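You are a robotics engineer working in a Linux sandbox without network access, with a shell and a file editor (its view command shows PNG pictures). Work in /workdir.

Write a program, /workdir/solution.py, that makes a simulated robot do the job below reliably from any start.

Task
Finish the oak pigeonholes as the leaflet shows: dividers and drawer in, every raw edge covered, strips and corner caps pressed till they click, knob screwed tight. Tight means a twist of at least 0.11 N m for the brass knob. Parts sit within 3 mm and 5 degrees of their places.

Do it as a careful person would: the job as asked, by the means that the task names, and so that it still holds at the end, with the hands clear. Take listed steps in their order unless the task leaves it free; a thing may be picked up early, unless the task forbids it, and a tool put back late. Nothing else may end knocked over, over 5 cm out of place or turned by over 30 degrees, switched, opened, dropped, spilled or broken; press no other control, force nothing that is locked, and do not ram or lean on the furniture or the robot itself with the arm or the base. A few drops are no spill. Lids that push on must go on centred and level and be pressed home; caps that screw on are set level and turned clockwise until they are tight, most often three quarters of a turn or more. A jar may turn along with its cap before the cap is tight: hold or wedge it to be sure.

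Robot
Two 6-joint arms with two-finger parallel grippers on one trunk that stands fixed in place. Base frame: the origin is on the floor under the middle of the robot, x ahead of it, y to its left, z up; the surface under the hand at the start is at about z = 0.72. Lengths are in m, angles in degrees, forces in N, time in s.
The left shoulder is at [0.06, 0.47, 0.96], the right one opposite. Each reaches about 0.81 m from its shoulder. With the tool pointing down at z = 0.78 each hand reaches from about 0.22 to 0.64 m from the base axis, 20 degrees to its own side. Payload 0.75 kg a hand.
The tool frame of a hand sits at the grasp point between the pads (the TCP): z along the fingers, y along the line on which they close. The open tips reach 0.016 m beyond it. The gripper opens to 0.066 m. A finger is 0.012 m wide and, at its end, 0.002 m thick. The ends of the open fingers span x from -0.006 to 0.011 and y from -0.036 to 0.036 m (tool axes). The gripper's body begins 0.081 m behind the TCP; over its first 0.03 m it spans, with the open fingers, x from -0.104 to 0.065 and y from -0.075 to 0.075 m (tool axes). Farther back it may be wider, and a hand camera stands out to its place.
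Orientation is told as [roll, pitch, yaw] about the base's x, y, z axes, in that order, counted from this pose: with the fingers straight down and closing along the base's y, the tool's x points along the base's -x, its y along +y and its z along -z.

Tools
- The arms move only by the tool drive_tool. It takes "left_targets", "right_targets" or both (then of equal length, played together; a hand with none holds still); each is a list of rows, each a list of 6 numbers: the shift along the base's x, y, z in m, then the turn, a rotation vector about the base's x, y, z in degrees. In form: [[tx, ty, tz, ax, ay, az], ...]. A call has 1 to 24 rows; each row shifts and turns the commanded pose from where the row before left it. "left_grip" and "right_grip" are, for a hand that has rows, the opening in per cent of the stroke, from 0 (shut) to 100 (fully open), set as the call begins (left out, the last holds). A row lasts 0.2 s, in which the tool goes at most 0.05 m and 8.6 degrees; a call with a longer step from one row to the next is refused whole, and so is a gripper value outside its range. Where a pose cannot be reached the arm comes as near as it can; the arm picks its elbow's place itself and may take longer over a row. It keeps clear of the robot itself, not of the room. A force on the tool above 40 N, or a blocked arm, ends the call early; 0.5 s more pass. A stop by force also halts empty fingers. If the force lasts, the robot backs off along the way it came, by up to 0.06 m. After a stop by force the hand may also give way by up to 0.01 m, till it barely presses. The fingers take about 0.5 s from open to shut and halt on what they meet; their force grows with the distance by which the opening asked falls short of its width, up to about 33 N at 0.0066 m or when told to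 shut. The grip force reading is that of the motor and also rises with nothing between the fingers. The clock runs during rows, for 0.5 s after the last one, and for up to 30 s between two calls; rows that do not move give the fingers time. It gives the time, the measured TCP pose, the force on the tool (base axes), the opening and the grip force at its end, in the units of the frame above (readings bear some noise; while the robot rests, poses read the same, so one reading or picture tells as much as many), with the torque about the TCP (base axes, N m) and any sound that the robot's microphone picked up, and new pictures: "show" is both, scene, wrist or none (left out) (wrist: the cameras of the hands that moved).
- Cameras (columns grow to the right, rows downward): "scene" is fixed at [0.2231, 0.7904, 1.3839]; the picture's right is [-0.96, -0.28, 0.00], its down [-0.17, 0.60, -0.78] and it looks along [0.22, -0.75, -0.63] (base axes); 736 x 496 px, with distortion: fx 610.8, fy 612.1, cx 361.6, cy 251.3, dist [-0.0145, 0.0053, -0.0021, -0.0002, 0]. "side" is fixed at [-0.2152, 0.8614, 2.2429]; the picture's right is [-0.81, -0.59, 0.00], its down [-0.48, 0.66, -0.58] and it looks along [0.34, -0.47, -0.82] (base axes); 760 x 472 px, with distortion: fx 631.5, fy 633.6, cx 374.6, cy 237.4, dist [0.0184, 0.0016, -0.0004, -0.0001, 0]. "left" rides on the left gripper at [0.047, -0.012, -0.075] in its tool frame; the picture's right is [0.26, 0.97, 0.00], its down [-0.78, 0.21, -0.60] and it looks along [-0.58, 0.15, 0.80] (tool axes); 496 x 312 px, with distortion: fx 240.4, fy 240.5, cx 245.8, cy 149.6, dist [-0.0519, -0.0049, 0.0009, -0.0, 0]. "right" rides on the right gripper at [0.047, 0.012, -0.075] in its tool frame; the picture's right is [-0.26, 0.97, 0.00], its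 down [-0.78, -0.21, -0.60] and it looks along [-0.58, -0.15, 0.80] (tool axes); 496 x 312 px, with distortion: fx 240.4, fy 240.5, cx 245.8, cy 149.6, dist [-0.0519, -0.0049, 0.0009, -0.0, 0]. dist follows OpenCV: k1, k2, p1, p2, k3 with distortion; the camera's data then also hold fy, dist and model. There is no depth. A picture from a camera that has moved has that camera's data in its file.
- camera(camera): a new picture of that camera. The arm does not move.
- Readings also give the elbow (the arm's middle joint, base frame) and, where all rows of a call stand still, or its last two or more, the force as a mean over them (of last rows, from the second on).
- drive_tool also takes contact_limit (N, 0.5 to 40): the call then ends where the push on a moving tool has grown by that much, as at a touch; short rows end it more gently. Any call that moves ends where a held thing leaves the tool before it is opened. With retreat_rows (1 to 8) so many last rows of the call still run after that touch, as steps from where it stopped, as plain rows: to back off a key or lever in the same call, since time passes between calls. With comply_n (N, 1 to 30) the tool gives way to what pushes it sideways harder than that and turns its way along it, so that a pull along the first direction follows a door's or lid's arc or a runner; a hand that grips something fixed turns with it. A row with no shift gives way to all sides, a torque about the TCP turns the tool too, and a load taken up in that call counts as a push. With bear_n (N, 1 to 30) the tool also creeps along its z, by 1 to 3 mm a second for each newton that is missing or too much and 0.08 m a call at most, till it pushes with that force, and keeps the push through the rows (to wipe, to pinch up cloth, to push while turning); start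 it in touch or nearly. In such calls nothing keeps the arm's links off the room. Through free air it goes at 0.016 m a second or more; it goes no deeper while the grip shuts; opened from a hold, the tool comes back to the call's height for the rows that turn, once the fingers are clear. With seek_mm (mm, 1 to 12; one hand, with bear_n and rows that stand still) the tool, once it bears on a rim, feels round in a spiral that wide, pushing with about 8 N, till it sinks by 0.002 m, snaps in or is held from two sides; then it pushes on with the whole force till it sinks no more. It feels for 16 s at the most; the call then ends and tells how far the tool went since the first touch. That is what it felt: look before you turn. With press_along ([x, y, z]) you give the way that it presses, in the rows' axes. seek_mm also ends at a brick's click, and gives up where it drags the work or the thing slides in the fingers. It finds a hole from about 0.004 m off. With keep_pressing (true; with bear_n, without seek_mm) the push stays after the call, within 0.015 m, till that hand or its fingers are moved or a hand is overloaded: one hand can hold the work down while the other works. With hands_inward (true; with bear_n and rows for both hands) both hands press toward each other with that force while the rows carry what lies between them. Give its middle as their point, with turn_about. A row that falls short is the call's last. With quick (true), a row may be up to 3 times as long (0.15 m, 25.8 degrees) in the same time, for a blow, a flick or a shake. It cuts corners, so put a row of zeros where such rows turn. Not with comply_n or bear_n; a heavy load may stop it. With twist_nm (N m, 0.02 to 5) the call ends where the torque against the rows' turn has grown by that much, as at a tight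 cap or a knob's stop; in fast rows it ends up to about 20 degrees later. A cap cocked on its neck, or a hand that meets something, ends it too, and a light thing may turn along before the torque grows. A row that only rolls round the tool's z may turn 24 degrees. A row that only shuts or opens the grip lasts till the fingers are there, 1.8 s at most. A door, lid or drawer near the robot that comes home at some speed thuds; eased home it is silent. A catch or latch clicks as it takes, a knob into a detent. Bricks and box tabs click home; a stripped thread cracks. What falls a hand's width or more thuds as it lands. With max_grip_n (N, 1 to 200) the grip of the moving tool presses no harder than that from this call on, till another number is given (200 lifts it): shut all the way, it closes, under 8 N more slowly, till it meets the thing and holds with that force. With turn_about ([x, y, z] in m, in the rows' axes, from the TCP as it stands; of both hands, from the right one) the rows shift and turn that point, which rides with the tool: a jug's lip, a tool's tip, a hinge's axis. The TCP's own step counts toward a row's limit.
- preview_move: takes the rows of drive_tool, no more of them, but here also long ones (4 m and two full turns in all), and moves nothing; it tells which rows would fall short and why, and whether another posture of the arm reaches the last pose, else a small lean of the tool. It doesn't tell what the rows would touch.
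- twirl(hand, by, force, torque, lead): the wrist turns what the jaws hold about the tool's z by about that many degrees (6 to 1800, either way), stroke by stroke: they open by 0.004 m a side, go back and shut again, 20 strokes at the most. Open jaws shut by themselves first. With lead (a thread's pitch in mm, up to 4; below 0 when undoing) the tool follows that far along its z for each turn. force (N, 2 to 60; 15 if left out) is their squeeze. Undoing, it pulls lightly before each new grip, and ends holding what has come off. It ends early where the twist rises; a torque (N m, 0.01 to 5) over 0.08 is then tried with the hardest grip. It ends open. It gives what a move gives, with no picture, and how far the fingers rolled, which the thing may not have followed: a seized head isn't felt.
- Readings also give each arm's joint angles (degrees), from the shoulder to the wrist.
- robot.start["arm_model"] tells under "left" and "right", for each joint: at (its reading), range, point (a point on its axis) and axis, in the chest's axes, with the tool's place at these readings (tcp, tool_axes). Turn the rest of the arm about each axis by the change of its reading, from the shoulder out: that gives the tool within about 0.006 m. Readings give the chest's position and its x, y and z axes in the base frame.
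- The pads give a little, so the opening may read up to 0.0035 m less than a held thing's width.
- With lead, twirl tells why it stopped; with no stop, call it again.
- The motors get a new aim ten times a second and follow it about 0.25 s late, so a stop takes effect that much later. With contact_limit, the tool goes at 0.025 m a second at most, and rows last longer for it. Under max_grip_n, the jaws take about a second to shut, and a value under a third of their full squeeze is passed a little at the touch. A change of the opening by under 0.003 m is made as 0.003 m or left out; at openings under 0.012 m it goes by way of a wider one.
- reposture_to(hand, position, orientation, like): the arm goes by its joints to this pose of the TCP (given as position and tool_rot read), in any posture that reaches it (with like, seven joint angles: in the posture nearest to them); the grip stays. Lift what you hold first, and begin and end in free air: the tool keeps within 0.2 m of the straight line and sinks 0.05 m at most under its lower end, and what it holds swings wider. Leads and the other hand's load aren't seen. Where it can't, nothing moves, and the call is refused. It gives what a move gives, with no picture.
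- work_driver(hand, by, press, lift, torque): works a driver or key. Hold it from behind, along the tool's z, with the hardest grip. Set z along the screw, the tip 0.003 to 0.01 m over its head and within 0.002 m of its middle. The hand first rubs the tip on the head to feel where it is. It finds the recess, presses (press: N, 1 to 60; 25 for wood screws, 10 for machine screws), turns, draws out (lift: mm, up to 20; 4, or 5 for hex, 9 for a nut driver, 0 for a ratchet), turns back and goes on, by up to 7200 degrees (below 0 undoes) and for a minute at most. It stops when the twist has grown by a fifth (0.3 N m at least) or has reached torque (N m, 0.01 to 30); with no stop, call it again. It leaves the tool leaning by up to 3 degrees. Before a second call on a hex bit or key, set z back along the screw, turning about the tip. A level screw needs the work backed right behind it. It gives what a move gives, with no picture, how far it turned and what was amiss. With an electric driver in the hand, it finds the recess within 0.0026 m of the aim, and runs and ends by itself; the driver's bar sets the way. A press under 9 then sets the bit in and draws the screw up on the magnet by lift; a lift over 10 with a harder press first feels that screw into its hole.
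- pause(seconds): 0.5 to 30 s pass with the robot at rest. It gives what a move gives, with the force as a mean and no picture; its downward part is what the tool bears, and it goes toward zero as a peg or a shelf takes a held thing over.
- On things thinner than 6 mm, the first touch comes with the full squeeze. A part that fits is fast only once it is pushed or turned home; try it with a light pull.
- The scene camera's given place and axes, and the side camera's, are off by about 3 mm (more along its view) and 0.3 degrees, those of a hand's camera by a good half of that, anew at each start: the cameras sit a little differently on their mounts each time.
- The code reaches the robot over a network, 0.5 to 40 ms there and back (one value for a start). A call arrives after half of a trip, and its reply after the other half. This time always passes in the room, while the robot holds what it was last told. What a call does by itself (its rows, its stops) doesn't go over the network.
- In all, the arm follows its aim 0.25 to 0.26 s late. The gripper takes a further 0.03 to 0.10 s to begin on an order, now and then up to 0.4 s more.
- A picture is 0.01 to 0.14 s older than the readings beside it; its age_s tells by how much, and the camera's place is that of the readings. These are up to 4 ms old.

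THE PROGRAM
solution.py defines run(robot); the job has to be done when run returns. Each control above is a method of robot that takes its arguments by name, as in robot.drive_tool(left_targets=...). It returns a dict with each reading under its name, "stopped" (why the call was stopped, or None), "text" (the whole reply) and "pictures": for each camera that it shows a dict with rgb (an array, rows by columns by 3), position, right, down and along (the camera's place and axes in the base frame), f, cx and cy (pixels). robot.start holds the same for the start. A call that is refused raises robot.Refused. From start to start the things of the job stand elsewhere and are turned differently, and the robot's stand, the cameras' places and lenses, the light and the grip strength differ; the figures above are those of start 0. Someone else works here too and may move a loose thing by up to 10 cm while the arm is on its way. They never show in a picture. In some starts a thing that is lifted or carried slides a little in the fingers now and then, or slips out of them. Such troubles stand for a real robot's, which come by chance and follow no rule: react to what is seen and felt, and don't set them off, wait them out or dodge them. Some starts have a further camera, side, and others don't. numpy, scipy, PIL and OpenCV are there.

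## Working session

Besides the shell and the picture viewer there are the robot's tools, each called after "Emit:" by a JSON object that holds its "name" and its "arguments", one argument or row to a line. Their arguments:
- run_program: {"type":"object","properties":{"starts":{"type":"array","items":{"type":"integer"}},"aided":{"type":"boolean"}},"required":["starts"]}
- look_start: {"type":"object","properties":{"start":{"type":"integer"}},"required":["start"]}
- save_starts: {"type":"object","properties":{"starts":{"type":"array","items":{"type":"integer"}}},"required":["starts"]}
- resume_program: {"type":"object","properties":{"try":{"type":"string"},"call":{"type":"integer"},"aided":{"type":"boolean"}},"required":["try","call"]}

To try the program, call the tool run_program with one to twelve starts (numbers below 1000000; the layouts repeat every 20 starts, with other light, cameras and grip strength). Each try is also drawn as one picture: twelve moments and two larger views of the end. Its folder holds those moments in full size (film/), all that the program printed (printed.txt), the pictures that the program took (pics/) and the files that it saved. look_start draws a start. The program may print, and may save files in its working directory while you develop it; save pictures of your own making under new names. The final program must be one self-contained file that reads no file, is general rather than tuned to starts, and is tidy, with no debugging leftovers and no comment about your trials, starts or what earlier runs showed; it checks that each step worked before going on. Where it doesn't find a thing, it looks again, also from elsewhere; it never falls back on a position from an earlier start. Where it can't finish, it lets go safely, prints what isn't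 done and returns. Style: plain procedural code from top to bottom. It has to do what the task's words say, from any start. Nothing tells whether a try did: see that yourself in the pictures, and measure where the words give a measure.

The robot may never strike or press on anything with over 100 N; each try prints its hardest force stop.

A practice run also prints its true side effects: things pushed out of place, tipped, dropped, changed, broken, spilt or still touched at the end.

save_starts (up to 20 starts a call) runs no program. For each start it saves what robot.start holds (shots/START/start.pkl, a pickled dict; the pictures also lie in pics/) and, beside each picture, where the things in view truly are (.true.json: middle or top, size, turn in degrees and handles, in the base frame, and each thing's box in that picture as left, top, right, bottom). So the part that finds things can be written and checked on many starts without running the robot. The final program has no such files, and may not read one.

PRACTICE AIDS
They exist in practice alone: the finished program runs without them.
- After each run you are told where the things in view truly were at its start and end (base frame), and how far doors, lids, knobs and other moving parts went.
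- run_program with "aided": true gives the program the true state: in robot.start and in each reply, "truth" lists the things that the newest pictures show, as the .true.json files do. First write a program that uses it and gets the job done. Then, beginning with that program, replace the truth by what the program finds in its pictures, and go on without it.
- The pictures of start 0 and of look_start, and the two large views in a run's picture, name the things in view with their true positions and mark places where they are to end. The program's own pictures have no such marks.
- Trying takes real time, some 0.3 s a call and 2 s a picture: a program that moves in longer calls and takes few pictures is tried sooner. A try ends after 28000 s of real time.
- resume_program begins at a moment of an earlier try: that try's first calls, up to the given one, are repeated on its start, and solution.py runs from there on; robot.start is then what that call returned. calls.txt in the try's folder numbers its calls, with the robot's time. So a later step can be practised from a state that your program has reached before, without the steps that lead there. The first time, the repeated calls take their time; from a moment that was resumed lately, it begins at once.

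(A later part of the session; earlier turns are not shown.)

View /workdir/tmp/m.png

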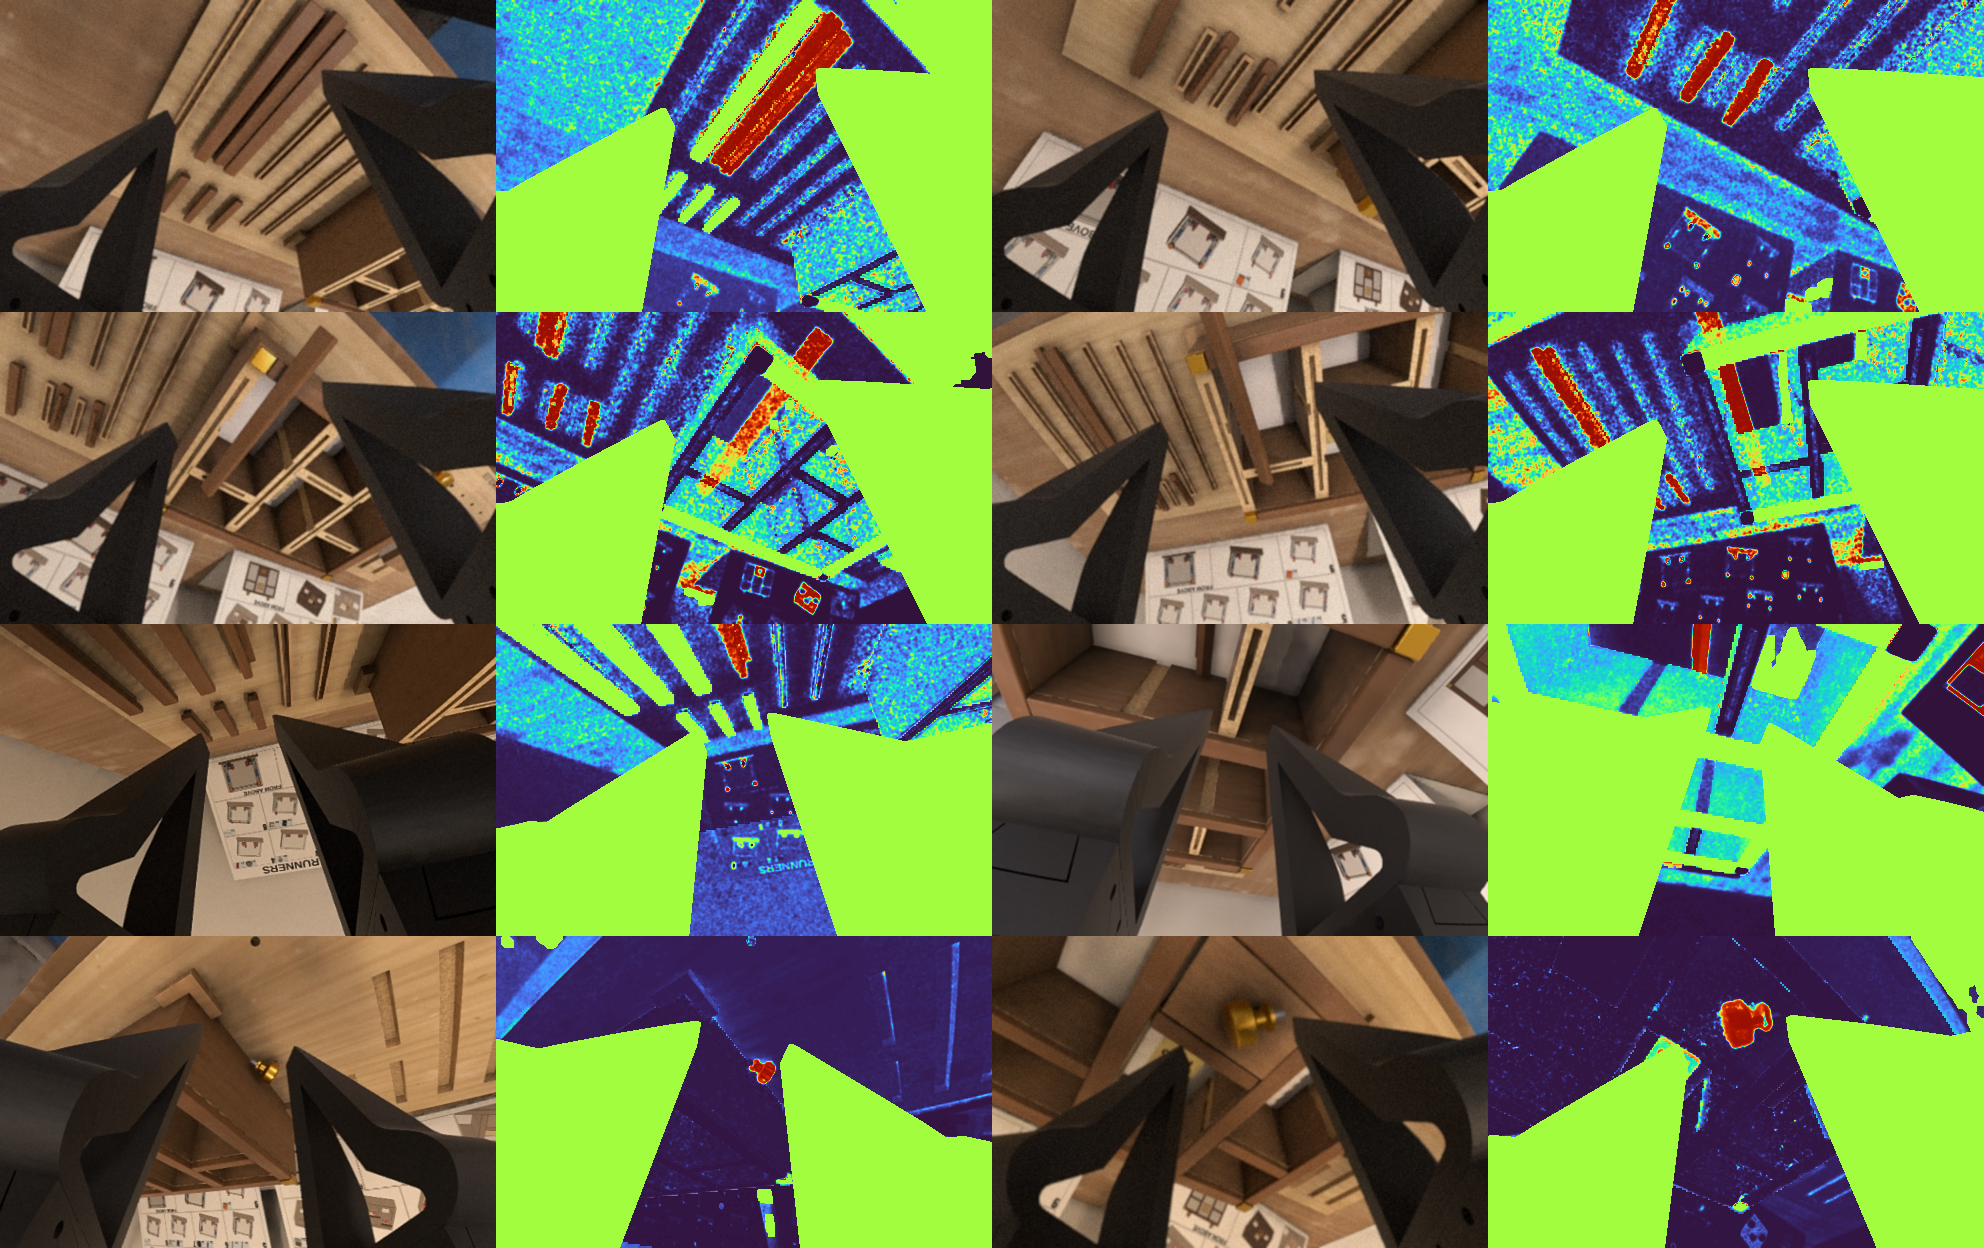

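```bash
cd /workdir; ls; wc -l src/*.py; cat src/a_head.py; cat dev/mk.py; cat dev/harness.py; cat tmp/j1.py
```

```text
dev
old
pics
runs
shots
solution.py
src
start0
tmp
   67 src/a_head.py
   65 src/b_paint.py
  150 src/b_shapes.py
  237 src/c_vision.py
   67 src/c_wsearch.py
   30 src/c_xfallen.py
   76 src/d_kin.py
  160 src/e_track.py
  116 src/f_move.py
  113 src/g_plan.py
  512 src/h_job.py
 1593 total
"""Assembles the oak pigeonholes with two arms, guided by the hand cameras.

Lengths are in mm and poses are 4 x 4 matrices.  The kit frame lies on the
packing board under the middle of the carcass: x toward the carcass's TOP,
z up.  Each picture is matched against a drawing of the kit, which tells where
the camera and the part in the fingers really are.
"""
from itertools import product

import cv2
import numpy as np
from scipy import ndimage
from scipy.spatial.transform import Rotation


class Trouble(Exception):
    """A step did not work."""


class Slipped(Trouble):
    """The part has left the fingers."""


# ---------------------------------------------------------------- poses

def pose(x=0.0, y=0.0, z=0.0, yaw=0.0, pitch=0.0, roll=0.0):
    T = np.eye(4)
    T[:3, :3] = Rotation.from_euler("ZYX", [yaw, pitch, roll], degrees=True).as_matrix()
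    T[:3, 3] = x, y, z
    return T


def inv(T):
    out = np.eye(4)
    out[:3, :3] = T[:3, :3].T
    out[:3, 3] = -T[:3, :3].T @ T[:3, 3]
    return out


def apply(T, points):
    return np.asarray(points, float) @ T[:3, :3].T + T[:3, 3]


def from_step(v):
    """The pose of a shift (mm) and a rotation vector (degrees)."""
    T = np.eye(4)
    T[:3, :3] = Rotation.from_rotvec(np.radians(v[3:6])).as_matrix()
    T[:3, 3] = v[:3]
    return T


def to_step(T):
    return np.r_[T[:3, 3], np.degrees(Rotation.from_matrix(T[:3, :3]).as_rotvec())]


def step_map(T):
    """Turns a small step in the frame T into the same step in T's parent frame."""
    R = T[:3, :3]
    A = np.zeros((6, 6))
    A[:3, :3] = A[3:, 3:] = R
    A[:3, 3:] = np.radians(np.cross(T[:3, 3], R.T).T)
    return A


def spread(*sigmas):
    return np.diag(np.square(np.array(sigmas, float)))

import sys,glob
src=''.join(open(f).read() for f in sorted(glob.glob('/workdir/src/*.py')))
src=src.replace('COUNT(length)','int(length / 1.5) + 1')
open('/workdir/solution.py','w').write(src+'\n\n'+open('/workdir/dev/harness.py').read()+'\n\n'+open(sys.argv[1]).read())
# dev-only: logging proxy, checkpoints
import pickle,time,copy,os,traceback
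np.set_printoptions(precision=2,suppress=True,linewidth=250)
DEV={'n':0,'t0':time.time(),'log':False}
def NOTE(*a):
    if DEV['log']:
        with open('log.txt','a') as o: print(DEV['n'],*[round(float(x),2) if isinstance(x,float) else x for x in a],file=o)
class Proxy:
    def __init__(s,robot): s._r=robot; s.start=robot.start; s.Refused=robot.Refused; DEV['log']=True
    def __getattr__(s,name):
        f=getattr(s._r,name)
        def call(**k):
            r=f(**k); DEV['n']+=1
            ex=[l for l in r['text'].split('\n') if not l.startswith(('left_','right_','chest','clock','left joints','right joints'))]
            if ex and name!='camera': NOTE('***',name,ex)
            DEV['last']=r
            with open('replies.pkl','ab') as o: pickle.dump((DEV['n'],name,k,r),o)
            return r
        return call
def slim(cell):
    return copy.deepcopy({k:v for k,v in cell.items() if k not in('robot','reply','bodies','parts')})|{'poses':{n:b[1].copy() for n,b in cell['bodies'].items()}}
def SNAP(cell,tag=''):
    if DEV['log']:
        with open('states.pkl','ab') as o: pickle.dump((DEV['n'],tag,slim(cell)),o)
def CHECK(cell,tag):
    SNAP(cell,'CHECK '+tag); NOTE('== CHECK',tag,'clock',cell['reply']['clock'],'real',round(time.time()-DEV['t0']),'cpu',round(time.process_time()))
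def stream(path):
    with open(path,'rb') as f:
        while True:
            try: yield pickle.load(f)
            except (EOFError,pickle.UnpicklingError): return
def fatten(s):
    parts=kit_parts(); B=kit_bodies(parts); cell=copy.deepcopy(s); poses=cell.pop('poses')
    cell['parts']=parts; cell['bodies']={n:(B[n][0],poses[n]) for n in poses}
    return cell
def RESUME(robot,run,call):
    import glob
    d=sorted(glob.glob(f'/workdir/runs/{run}*'))[0]
    s=[s for n,t,s in stream(d+'/states.pkl') if n==call][-1]
    cell=fatten(s); cell['robot']=Proxy(robot); cell['reply']=robot.start; DEV['n']=call
    return cell
def FRESH(robot):
    parts = kit_parts()
    cell = {"robot": Proxy(robot), "reply": robot.start, "heard": "", "parts": parts, "bodies": kit_bodies(parts),
            "fitted": [], "loose": {"drawer"}, "arms": {hand: new_arm(robot.start, hand) for hand in PARKED}}
    for hand, arm in cell["arms"].items():
        calibrate_mount(arm, robot.start["pictures"][hand])
    find_start(cell); CHECK(cell,'start')
    return cell
def START(): return int(os.getcwd().split('start')[-1])
def JOB(cell,only=None,knob=True):
    try:
        for name,part in cell['parts'].items():
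            if name not in cell['fitted'] and (only is None or name in only):
                fit_part(cell,part); CHECK(cell,name)
        if knob: tighten_knob(cell); CHECK(cell,'tight')
    except Exception:
        NOTE('FAILED',traceback.format_exc()); print(traceback.format_exc()[-300:]); CHECK(cell,'failed')
job=run
def run(robot):
    job(Proxy(robot))
```

```bash
cd /workdir; cat src/h_job.py
```

```text
# ---------------------------------------------------------------- getting about and looking

TRAVEL_HEIGHT = 135.0
PARKED = {"left": tool_at((-90, 330, 210), 0), "right": tool_at((-90, -330, 210), 0)}
CARCASS_PLAY = spread(0.6, 0.6, 0.1, 0.02, 0.02, 0.15)
IN_NEST = spread(0.4, 0.4, 0.15, 0.2, 0.2, 0.6)
ASTRAY = spread(3, 3, 0.3, 0.2, 0.2, 3)


def travel_pose(cell, arm, T):
    """The pose above T at which the hand and its load pass over everything, drawn in if that is far out."""
    lowest = apply(T, TIP)[2]
    if arm["held"]:
        lowest = min(lowest, apply(T @ arm["grasp"], (0, 0, -cell["parts"][arm["held"]]["foot"][2]))[2])
    T = raised(T, max(TRAVEL_HEIGHT - lowest, 0))
    way = to_shoulder(arm, T)
    return pose(*way[:2] * max(1 - 578 / np.linalg.norm(way), 0)) @ T


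def way_to(cell, arm, target):
    """Poses up, across and down to the target on which the wrist neither straightens nor runs out of turn, or None."""
    up, over = travel_pose(cell, arm, tool_pose(arm)), travel_pose(cell, arm, target)
    for higher, (gone, turned, spin) in product((0, 70), ((0.5, 0.5, 0), (0.8, 0, 0), (0.2, 1, 0), (0.5, 0.5, 180))):
        via = shifted(shifted(up, gap(over, up) * np.repeat((gone, turned), 3)), (0, 0, higher, 0, 0, spin))
        way = [up, via, over, target] if higher or spin or gone != turned else [up, over, target]
        try:
            joint_path(arm, way, 35, 7)
        except Trouble:
            continue
        return way
    return None


def travel(cell, arm, target, **options):
    """Takes the hand over everything to the target."""
    for _ in range(3):
        way = way_to(cell, arm, target)
        if way is None:
            break
        move(cell, arm, *way, **options)
        if np.linalg.norm(gap(target, tool_pose(arm))[:3]) < 12:
            return
    raise Trouble(f"the {arm['hand']} hand doesn't get to {np.round(target[:3, 3])}")


def call_up(cell, hand):
    """Gives one arm, with the other parked out of its way."""
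    for other, arm in cell["arms"].items():
        if other != hand and np.linalg.norm(gap(PARKED[other], tool_pose(arm))[:3]) > 30:
            travel(cell, arm, PARKED[other])
    cell["arms"][hand]["cov"][BASE, BASE] += CARCASS_PLAY
    return cell["arms"][hand]


def look(cell, arm, at_carcass=False):
    """Takes a picture and corrects the hand and its load by it; gives the view, or None if nothing fitted."""
    view = picture_from(cell, arm)
    known = [name for name in cell["bodies"] if name not in cell["loose"] and name != arm["held"]]
    good = at_carcass and locate_hand(cell, arm, view, ["carcass"] + cell["fitted"])
    good = good or locate_hand(cell, arm, view, known)
    if arm["held"]:
        locate_held(cell, arm, view)
    SNAP(cell)
    return view if good else None


def see_part(cell, arm, view, name, prior):
    """Corrects a part's pose from a hand's view: True if it is there, False if not, None if it is out of sight."""
    T, fitted, shown = fit_body(cell["bodies"], view, tool_pose(arm) @ arm["mount"], name, cell["bodies"][name][1], prior)
    NOTE("see", name, gap(T, cell["bodies"][name][1]), fitted, shown)
    if shown < 12:
        return None
    if fitted > 0.45 * shown:
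        place_body(cell, name, T)
    return fitted > (0.45 if name in cell["loose"] else 0.25) * shown


def search_view(cell, view, camera, name):
    """Looks for a part that has been moved but still stands upright; tells whether it was found."""
    shape, last = cell["bodies"][name]
    found, most = None, 20
    for T in likely_poses(view, camera, shape, pose(*last[:2, 3], cell["parts"][name]["foot"][2]), 130, 5):
        T, fitted, shown = fit_body(cell["bodies"], view, camera, name, T, ASTRAY)
        NOTE("search", name, to_step(T), fitted, shown)
        merit = fitted * (1.15 if T[:3, 0] @ last[:3, 0] > 0 else 1.0)
        if fitted > 0.55 * shown and merit > most:
            found, most = T, merit
    if found is not None:
        place_body(cell, name, found)
        cell["loose"].add(name)
    return found is not None


def search(cell, name):
    """Looks for a missing part from several sides."""
    x, y = cell["bodies"][name][1][:2, 3]
    arm = call_up(cell, "left" if y > 0 else "right")
    for dx, dy, yaw in ((-90, 0, 0), (-50, 60, -50), (-50, -60, 50), (-140, 0, 0), (-20, 0, 0)):
        spot = tool_at((max(x + dx, -150), y + dy, 220), yaw)
        if way_to(cell, arm, spot):
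            travel(cell, arm, spot)
            view = look(cell, arm)
            if view and search_view(cell, view, tool_pose(arm) @ arm["mount"], name):
                return
    raise Trouble(f"the {name} is nowhere to be seen")


# ---------------------------------------------------------------- taking a part

GRASP_PLAY = {None: (0.5, 0.3, 0.4, 1.2, 1.0, 0.8), "strip": (0.5, 0.3, 0.4, 1.2, 0.25, 0.8),
              "drawer": (0.5, 0.7, 0.4, 3.0, 1.0, 0.8)}


def still_there(cell, arm, name):
    """Looks whether the part, and the loose things about it, are where they were thought to be."""
    view = look(cell, arm)
    if not view:
        return None
    for other in [name] + sorted(cell["loose"] - {name}):
        if see_part(cell, arm, view, other, ASTRAY if other in cell["loose"] else IN_NEST) is False:
            search(cell, other)
            return False
    return True


def take(cell, arm, part, plan):
    """Picks the part up; tells whether that worked."""
    name, width = part["name"], part["size"][1]

    def above(height):
        return raised(cell["bodies"][name][1] @ inv(plan["grasp"]), height)

    travel(cell, arm, above(max(plan["depth"] + 35, 115 - apply(above(0), TIP)[2])), grip=width + OPEN_TO_TAKE)
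    for height, stride in ((plan["depth"] + 14, 15), (0, 7)):
        if still_there(cell, arm, name) is False:
            return False
        move(cell, arm, above(height), stride=stride)
    look(cell, arm)
    if np.linalg.norm(gap(above(0), tool_pose(arm))[:3]) > 1.0:
        move(cell, arm, above(0))
    for deeper in (0.3, 0.8, 1.3):
        if gap(tool_pose(arm), above(0))[2] > 0.5:
            move(cell, arm, above(-deeper))
    set_grip(cell, arm, 0)
    NOTE("grip", name, arm["width"], gap(tool_pose(arm), above(0)))
    if abs(arm["width"] - width + 1.2) > 2.5:
        set_grip(cell, arm, width + OPEN_TO_TAKE)
        move(cell, arm, above(plan["depth"] + 20), stride=10)
        return False
    # The closing fingers centre the part and turn it square to their faces.
    off = to_step(pose(*-TIP) @ inv(tool_pose(arm)) @ cell["bodies"][name][1] @ inv(plan["grasp"]) @ pose(*TIP))
    arm["grasp"] = arm["grasped"] = pose(*TIP) @ from_step(off * (1, 0, 1, 0, 1, 0)) @ pose(*-TIP) @ plan["grasp"]
    arm["held"], arm["play"] = name, spread(*GRASP_PLAY.get(part["kind"], GRASP_PLAY[None]))
    cell["loose"].discard(name)
    move(cell, arm, raised(tool_pose(arm), 20), stride=5)
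    return True


# ---------------------------------------------------------------- putting a part in

SHIFTS = [(0, 0), (-1.2, -0.6), (0.8, 0.8), (-1.5, 0.8), (1, -1.2), (-2.5, -1.5), (0, 0), (-1, 1.5), (-3, 0)]
DETOURS = [(0, 0, 0), (0.4, 1.2, 0), (0.8, 2, 0), (0, -1.2, 0), (0.8, 1.2, 0.4), (0.8, 1.2, -0.4), (1.6, 2.8, 0),
           (-0.8, 0.6, 0), (0, -2.2, 0)]


def entry_tool(arm, part, plan, *where):
    return entry_pose(part, plan, *where) @ inv(arm["grasp"])


def guide(cell, arm, part, plan, where, force, **options):
    """Leads the held part toward an entry pose while its foot pushes with a force (toward the corner, and up)."""
    force = (plan["seat"] @ pose(yaw=plan["yaw"]))[:3, :3] @ np.multiply(force, (*plan["lead"], 1))
    foot = apply(arm["grasp"], (apply(inv(arm["grasp"]), TIP)[0], 0, -part["foot"][2]))
    bear(cell, arm, (entry_tool(arm, part, plan, *where), force), point=foot, **options)
    NOTE("guide", np.array(where, float), to_step(inv(entry_pose(part, plan, 0, 0, 0)) @ cell["bodies"][part["name"]][1]), cell["reply"][arm["hand"] + "_force"])


def depth_in(cell, part, plan):
    """How deep the held part's foot is in its hole: a panel's at its higher end, else at the middle."""
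    length, _, depth = part["foot"]
    ends = [(s * length / 2 * (part["kind"] != "strip"), 0, -depth) for s in (-1, 1)]
    ends = apply(cell["bodies"][part["name"]][1], ends)
    return plan["seat"][2, 3] - depth + part["travel"] - ends[:, 2].max()


def off_middle(cell, part, plan):
    """How far the held part's foot lies off the middle of its hole, toward the leading corner, and its skew."""
    foot = pose(z=-part["foot"][2], yaw=plan["yaw"])
    off = to_step(inv(plan["seat"] @ foot) @ cell["bodies"][part["name"]][1] @ foot)
    return np.r_[off[:2] * plan["lead"], off[5]]


def enter(cell, arm, part, plan, shift):
    """Sets a corner of the tilted foot into the hole, slides it into the hole's corner and stands the part up."""
    short = shift - np.array(part["short"])
    move(cell, arm, entry_tool(arm, part, plan, *short, 20, 1, 1), stride=12)
    look(cell, arm, True)
    move(cell, arm, entry_tool(arm, part, plan, *short, 6 + 4 * (part["kind"] == "strip"), 1, 1), stride=5)
    for x, y, z, dip, roll, force in part["entry"]:
        where = short[0] if x is None else x, short[1] if y is None else y, z, dip, roll
        guide(cell, arm, part, plan, where, force, stride=1.5, turn=1.2)
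    if part["kind"] == "strip":
        return rock_in(cell, arm, part, plan)
    depth = -part["entry"][-1][2]
    NOTE("level", part["name"], depth_in(cell, part, plan), "of", depth)
    if depth_in(cell, part, plan) < (0.4 if part["loose"] < 20 else 0.7) * depth:
        return False
    depth = min(part["loose"], 11)
    lower(cell, arm, part, plan, depth, 3)
    look(cell, arm, True)
    NOTE("entered", part["name"], depth_in(cell, part, plan), "of", depth)
    return depth_in(cell, part, plan) > 0.6 * depth


def rock_in(cell, arm, part, plan):
    """Rocks the held strip across its slot, so that it drops in; tells whether the slot holds it from both sides."""
    for _ in range(3):
        play = 0.0
        for side in (1, -1):
            guide(cell, arm, part, plan, (1, 2.3 * side, -part["loose"]), (0.8, 1.2 * side, -3), stride=1.5)
            play += side * off_middle(cell, part, plan)[1]
        NOTE("rocked", part["name"], play, off_middle(cell, part, plan), depth_in(cell, part, plan))
        if play < 2.8 and depth_in(cell, part, plan) > 3.2:
            guide(cell, arm, part, plan, (0, 0, -part["loose"]), (0, 0, -2))
            return True
    return False


def lower(cell, arm, part, plan, goal, tries):
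    """Lets the part down its hole to a depth; where it catches, it is eased up, looked at and led a little aside."""
    aside, caught = np.zeros(3), 0
    while caught < tries and depth_in(cell, part, plan) < goal - 1.5:
        depth = depth_in(cell, part, plan)
        if caught and depth > 12:
            guide(cell, arm, part, plan, (0, 0.5, -max(depth - 4, 11)), (0, 0, 1.5))
            arm["cov"][BASE, BASE] += CARCASS_PLAY
            look(cell, arm, True)
            aside = np.array([0, 0.5, 0])
        # A long panel runs truest along the side that leads.
        detour = DETOURS[(caught + (part["size"][0] > 100 and 9 < depth < 20)) % len(DETOURS)]
        detour = np.multiply(detour, min(part["size"][1] / 16, part["loose"] / 12, 1))
        miss = np.clip(off_middle(cell, part, plan) - aside, (-2, -2, -0.5), (2, 2, 0.5))
        aside = detour - 0.5 * miss * (1, 1, part["loose"] > 20)
        aim = min(depth + (6 if depth < 24 or caught else 25), goal + 0.5)
        push = 1 if depth < 9 else 2 * (caught > 2 and depth > 24)
        guide(cell, arm, part, plan, (*aside[:2], -aim, 0, 0, aside[2]), (0, 0, -push), stride=5)
        caught = caught + 1 if depth_in(cell, part, plan) < depth + 0.4 * (aim - depth) else 0
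    return caught < tries


def press_held(cell, arm, part, plan):
    """Presses the held part harder and harder until it clicks; tells whether it is well down in its hole."""
    for force in (8, 12, 16) if part["kind"] == "cap" else (9, 14, 20):
        if "snap" not in cell["heard"]:
            guide(cell, arm, part, plan, (0, 0, -part["travel"]), (0, 0, -force))
    down = "snap" in cell["heard"] or depth_in(cell, part, plan) > part["travel"] - 2.5
    NOTE("pressed", part["name"], force, cell["heard"], off_middle(cell, part, plan), depth_in(cell, part, plan))
    guide(cell, arm, part, plan, (0, 0, -part["travel"]), (0, 0, 0))
    return down


def pressing_pose(arm, point):
    """The tool's pose with the edge of its fingertips on a point, leaning no more than the arm's reach demands."""
    way = -to_shoulder(arm, tool_at(point, 0))
    for lean in range(10, 50, 5):
        T = pose(*point, np.degrees(np.arctan2(way[1], way[0])), -lean) @ DOWN @ pose(*-TIP_EDGE)
        if np.linalg.norm(to_shoulder(arm, T)) < EASY_REACH:
            break
    return T


def press_home(cell, arm, part, seat):
    """Presses on the part's top with the shut fingers; tells whether it clicked or, if it has no catch, is down."""
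    clicks = part["kind"] != "drawer"
    for along in {"strip": (0, 0.3, -0.3), "cap": (0,), "drawer": (0.15, -0.15)}[part["kind"]]:
        spot = pressing_pose(arm, apply(seat, (along * part["size"][0], 0, 0)))
        travel(cell, arm, raised(spot, 22), grip=0)
        look(cell, arm, True)
        move(cell, arm, raised(spot, 3), stride=6)
        for force in (10, 15, 21, 27) if clicks else (3, 7, 12):
            bear(cell, arm, (spot, (0, 0, -force)), point=TIP_EDGE)
            NOTE("press", force, gap(tool_pose(arm), spot), cell["reply"][arm["hand"] + "_force"])
            home = "snap" in cell["heard"] if clicks else gap(tool_pose(arm), spot)[2] < 1.8
            if home:
                break
        bear(cell, arm, (raised(spot, 2), (0, 0, 0)), (raised(spot, 18), (0, 0, 0)), point=TIP_EDGE, stride=6)
        if home:
            return True
    return False


def leave(cell, arm, part, plan):
    """Opens the fingers and lifts the hand off the part."""
    set_grip(cell, arm, part["size"][1] + OPEN_TO_LEAVE)
    arm["held"] = None
    place_body(cell, part["name"], raised(plan["seat"], 0.6 * (part["kind"] in CLICKING)))
    move(cell, arm, raised(tool_pose(arm), plan["depth"] + 14), stride=10)


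def stand_down(cell, arm, part, plan):
    """Stands the held part on the board."""
    travel(cell, arm, raised(plan["seat"], 100) @ inv(arm["grasp"]))
    for height, stride in ((25, 15), (5, 6)):
        look(cell, arm)
        move(cell, arm, raised(plan["seat"], height) @ inv(arm["grasp"]), stride=stride)
    bear(cell, arm, (raised(plan["seat"], -1) @ inv(arm["grasp"]), (0, 0, -1)))
    leave(cell, arm, part, plan)
    cell["loose"].add(part["name"])


def seat_held(cell, arm, part, plan):
    """Takes the part that has entered its hole as far down as it is to go; tells whether it may be let go."""
    if part["loose"] > 20:
        if not lower(cell, arm, part, plan, part["loose"], 20) and depth_in(cell, part, plan) < part["loose"] - 5:
            raise Trouble(f"the {part['name']} sticks")
        for push in (2, 0) if part["kind"] == "divider" else (0,):
            guide(cell, arm, part, plan, (0, 0, -part["loose"]), (0, 0, -push))
    elif part["kind"] in CLICKING and plan["final"]:
        return press_held(cell, arm, part, plan) or part["kind"] == "strip"
    elif part["kind"] == "cap":
        guide(cell, arm, part, plan, (0, 0, -4.5), (0, 0, 0))
    return True


def insert(cell, arm, part, plan):
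    """Puts the held part into the plan's seat and leaves it there."""
    arm["cov"][BASE, BASE] += CARCASS_PLAY
    travel(cell, arm, travel_pose(cell, arm, entry_tool(arm, part, plan, 0, 0, 20, 1, 1)))
    look(cell, arm, True)
    for shift in SHIFTS:
        if enter(cell, arm, part, plan, shift) and seat_held(cell, arm, part, plan):
            return leave(cell, arm, part, plan)
        guide(cell, arm, part, plan, (0, 0, 15), (0, 0, 0), stride=4)
    raise Trouble(f"the {part['name']} doesn't go in")


def carry(cell, arm, part, plan):
    """Takes the part to the plan's seat; tells whether it got there."""
    name, start = part["name"], cell["bodies"][part["name"]][1]
    try:
        if not take(cell, arm, part, plan):
            return False
        cell["heard"] = ""
        (stand_down if plan["place"] is STAND else insert)(cell, arm, part, plan)
    except Slipped as trouble:
        print(trouble)
        arm["held"] = None
        place_body(cell, name, start)
        cell["loose"].add(name)
        return False
    return True


def fit_part(cell, part):
    """Takes a part home, by way of the other hand where one doesn't reach."""
    name = part["name"]
    for _ in range(8):
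        plan = plan_carry(cell, part)
        NOTE("PLAN", name, plan["dev"], plan["final"])
        arm = call_up(cell, plan["hand"])
        if not carry(cell, arm, part, plan):
            continue
        home = plan["final"] and part["kind"] in ("divider", "knob")
        if part["kind"] in CLICKING and "snap" in cell["heard"]:
            twin = next(other for other in cell["parts"].values() if other["home"] is plan["place"])
            twin["home"], part["home"], home = part["home"], twin["home"], True
        if home or plan["final"] and press_home(cell, arm, part, plan["seat"]):
            place_body(cell, name, plan["seat"])
            cell["fitted"].append(name)
            return
        CHECK(cell, "staged " + name)
    raise Trouble(f"the {name} doesn't get home")


# ---------------------------------------------------------------- the knob

STROKE, KNOB_OPENING = 176.0, 38.0
FREE_TURN = 5.75 * 360
TIGHT_READING = 0.25


def roll(cell, arm, angle, pace, sink=0.0, **options):
    """Turns the last joint alone, with the aim lowered by some mm meanwhile; gives the angle turned and the reply."""
    start, before = arm["aim"], arm["joints"][5]
    aims = [raised(start, -sink) @ pose(yaw=yaw) for yaw in np.linspace(0, angle, int(np.ceil(abs(angle) / pace)) + 1)]
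    reply = send(cell, arm, aims + [start @ pose(yaw=angle)], **options)
    return abs(arm["joints"][5] - before), reply


def nip_up(cell, arm):
    """Turns the gripped knob degree by degree; tells whether the twist rose to that of a tight knob."""
    twists = []
    for _ in range(30):
        twists.append(roll(cell, arm, 1.0, 1.0)[1][arm["hand"] + "_ft_torque"][2])
        NOTE("nip", arm["joints"][5], twists[-1], cell["heard"])
        if twists[-1] > TIGHT_READING or np.sum(np.array(twists) > 0.8 * TIGHT_READING) > 7:
            return True
    return False


def tighten_knob(cell):
    """Turns the knob clockwise stroke by stroke, slowly toward the end of its thread, until it is tight."""
    home = cell["parts"]["knob"]["home"]

    def tool(yaw, height):
        return pose(*home[:2, 3], RIM + STRIP_HEAD + height, yaw) @ DOWN @ pose(z=-TIP[2])

    arm = call_up(cell, min(cell["arms"], key=lambda hand: np.linalg.norm(to_shoulder(cell["arms"][hand], home @ DOWN))))
    ahead = np.degrees(np.arctan2(*-to_shoulder(arm, tool(0, 0))[1::-1]))
    travel(cell, arm, tool(ahead, 45), grip=KNOB_OPENING + 8)
    look(cell, arm, True)
    move(cell, arm, tool(ahead + STROKE / 2, 45))
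    total, tight = 0.0, False
    for _ in range(26):
        start = tool(ahead + STROKE / 2, max(12 - total / 600, 8.5))
        look(cell, arm, True)
        for _ in range(3):
            if np.any(np.abs(gap(start, tool_pose(arm))[:3]) > (1.3, 1.3, 3)):
                move(cell, arm, start, stride=8)
        set_grip(cell, arm, 0)
        NOTE("knob gripped", total, arm["width"], gap(tool_pose(arm), start), cell["reply"][arm["hand"] + "_ft_torque"])
        if arm["width"] < 20:
            raise Trouble("the knob is not on the drawer")
        before, free = arm["joints"][5], FREE_TURN - total
        angle, pace, twist = (min(free, STROKE), 8, 0.15) if free > 20 else (STROKE - 30, 2, 0.08)
        turned, reply = roll(cell, arm, angle, pace, 3.0, twist_nm=twist)
        NOTE("knob turned", turned, arm["width"], gap(tool_pose(arm), start), cell["reply"][arm["hand"] + "_ft_torque"], reply["stopped"], cell["heard"])
        total += turned
        tight = bool(reply["stopped"]) and nip_up(cell, arm)
        set_grip(cell, arm, KNOB_OPENING)
        if tight:
            break
        roll(cell, arm, -abs(arm["joints"][5] - before), 8)
    move(cell, arm, raised(tool_pose(arm), 40), stride=10)
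    move(cell, arm, tool(ahead, 45))
    view = look(cell, arm, True)
    if view:
        see_part(cell, arm, view, "knob", spread(0.6, 0.6, 3, 0.5, 0.5, 0.5))
    if not tight or cell["bodies"]["knob"][1][2, 3] > home[2, 3] + 4.5:
        raise Trouble("the knob doesn't screw down tight")


# ---------------------------------------------------------------- the job

def find_start(cell):
    """Finds the kit with the fixed cameras, then each hand with its own."""
    pictures = {name: picture for name, picture in cell["reply"]["pictures"].items() if name not in cell["arms"]}
    for swing in (0, -30, 25, None):
        kits = (find_kit(cell["bodies"], picture) for picture in pictures.values())
        kit = next((kit for kit in kits if kit is not None), None)
        if kit is not None:
            break
        if swing is None:
            raise Trouble("the kit is nowhere to be seen")
        for arm in cell["arms"].values():
            move(cell, arm, forward(arm["geometry"], np.array([swing, 0, 85, 0, 85, swing]))[0])
        pictures = {name: cell["robot"].camera(camera=name)["pictures"][name] for name in pictures}
    for arm in cell["arms"].values():
        arm["base"] = inv(kit)
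        move(cell, arm, PARKED[arm["hand"]])
    for (hand, arm), side in zip(cell["arms"].items(), (1, -1)):
        seen = 0
        for x, y, yaw in ((-120, 200, -30), (-90, 330, 0), (-130, 260, -15), (-60, 280, -50), (-90, 330, 0)):
            move(cell, arm, tool_at((x, side * y, 200), side * yaw))
            seen += look(cell, arm) is not None
            if seen == 2:
                break
        else:
            raise Trouble(f"the {hand} hand's camera doesn't find the kit")


def let_go(cell, arm):
    """Frees a hand: a part that isn't in a hole is first set down on the board."""
    if arm["held"]:
        part = cell["parts"][arm["held"]]
        if apply(tool_pose(arm) @ arm["grasp"], (0, 0, -part["foot"][2]))[2] > RIM + 2:
            seats = (pose(*STAND[:2, 3], part["foot"][2], yaw) for yaw in (90, -90))
            seat = min(seats, key=lambda T: np.linalg.norm(to_shoulder(arm, T @ inv(arm["grasp"]))))
            return stand_down(cell, arm, part, {"seat": seat, "depth": part["depths"][0]})
    arm["held"] = None
    set_grip(cell, arm, arm["width"] + OPEN_TO_LEAVE)


def run(robot):
    parts = kit_parts()
    cell = {"robot": robot, "reply": robot.start, "heard": "", "parts": parts, "bodies": kit_bodies(parts),
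            "fitted": [], "loose": {"drawer"}, "arms": {hand: new_arm(robot.start, hand) for hand in PARKED}}
    for hand, arm in cell["arms"].items():
        calibrate_mount(arm, robot.start["pictures"][hand])
    try:
        find_start(cell)
    except (Trouble, robot.Refused) as trouble:
        print(f"Nothing is done: {trouble}.")
        return
    try:
        for part in parts.values():
            fit_part(cell, part)
            CHECK(cell, part["name"])
        tighten_knob(cell)
        print("The pigeonholes are finished.")
    except (Trouble, robot.Refused) as trouble:
        missing = [name for name in parts if name not in cell["fitted"]]
        print(f"Stopped: {trouble}. Not done: {', '.join(missing + ['tightening the knob'])}.")
        CHECK(cell, "failed")
    for hand, arm in cell["arms"].items():
        try:
            let_go(cell, arm)
            travel(cell, arm, PARKED[hand])
        except (Trouble, robot.Refused) as trouble:
            print(f"The {hand} hand isn't clear: {trouble}.")
```

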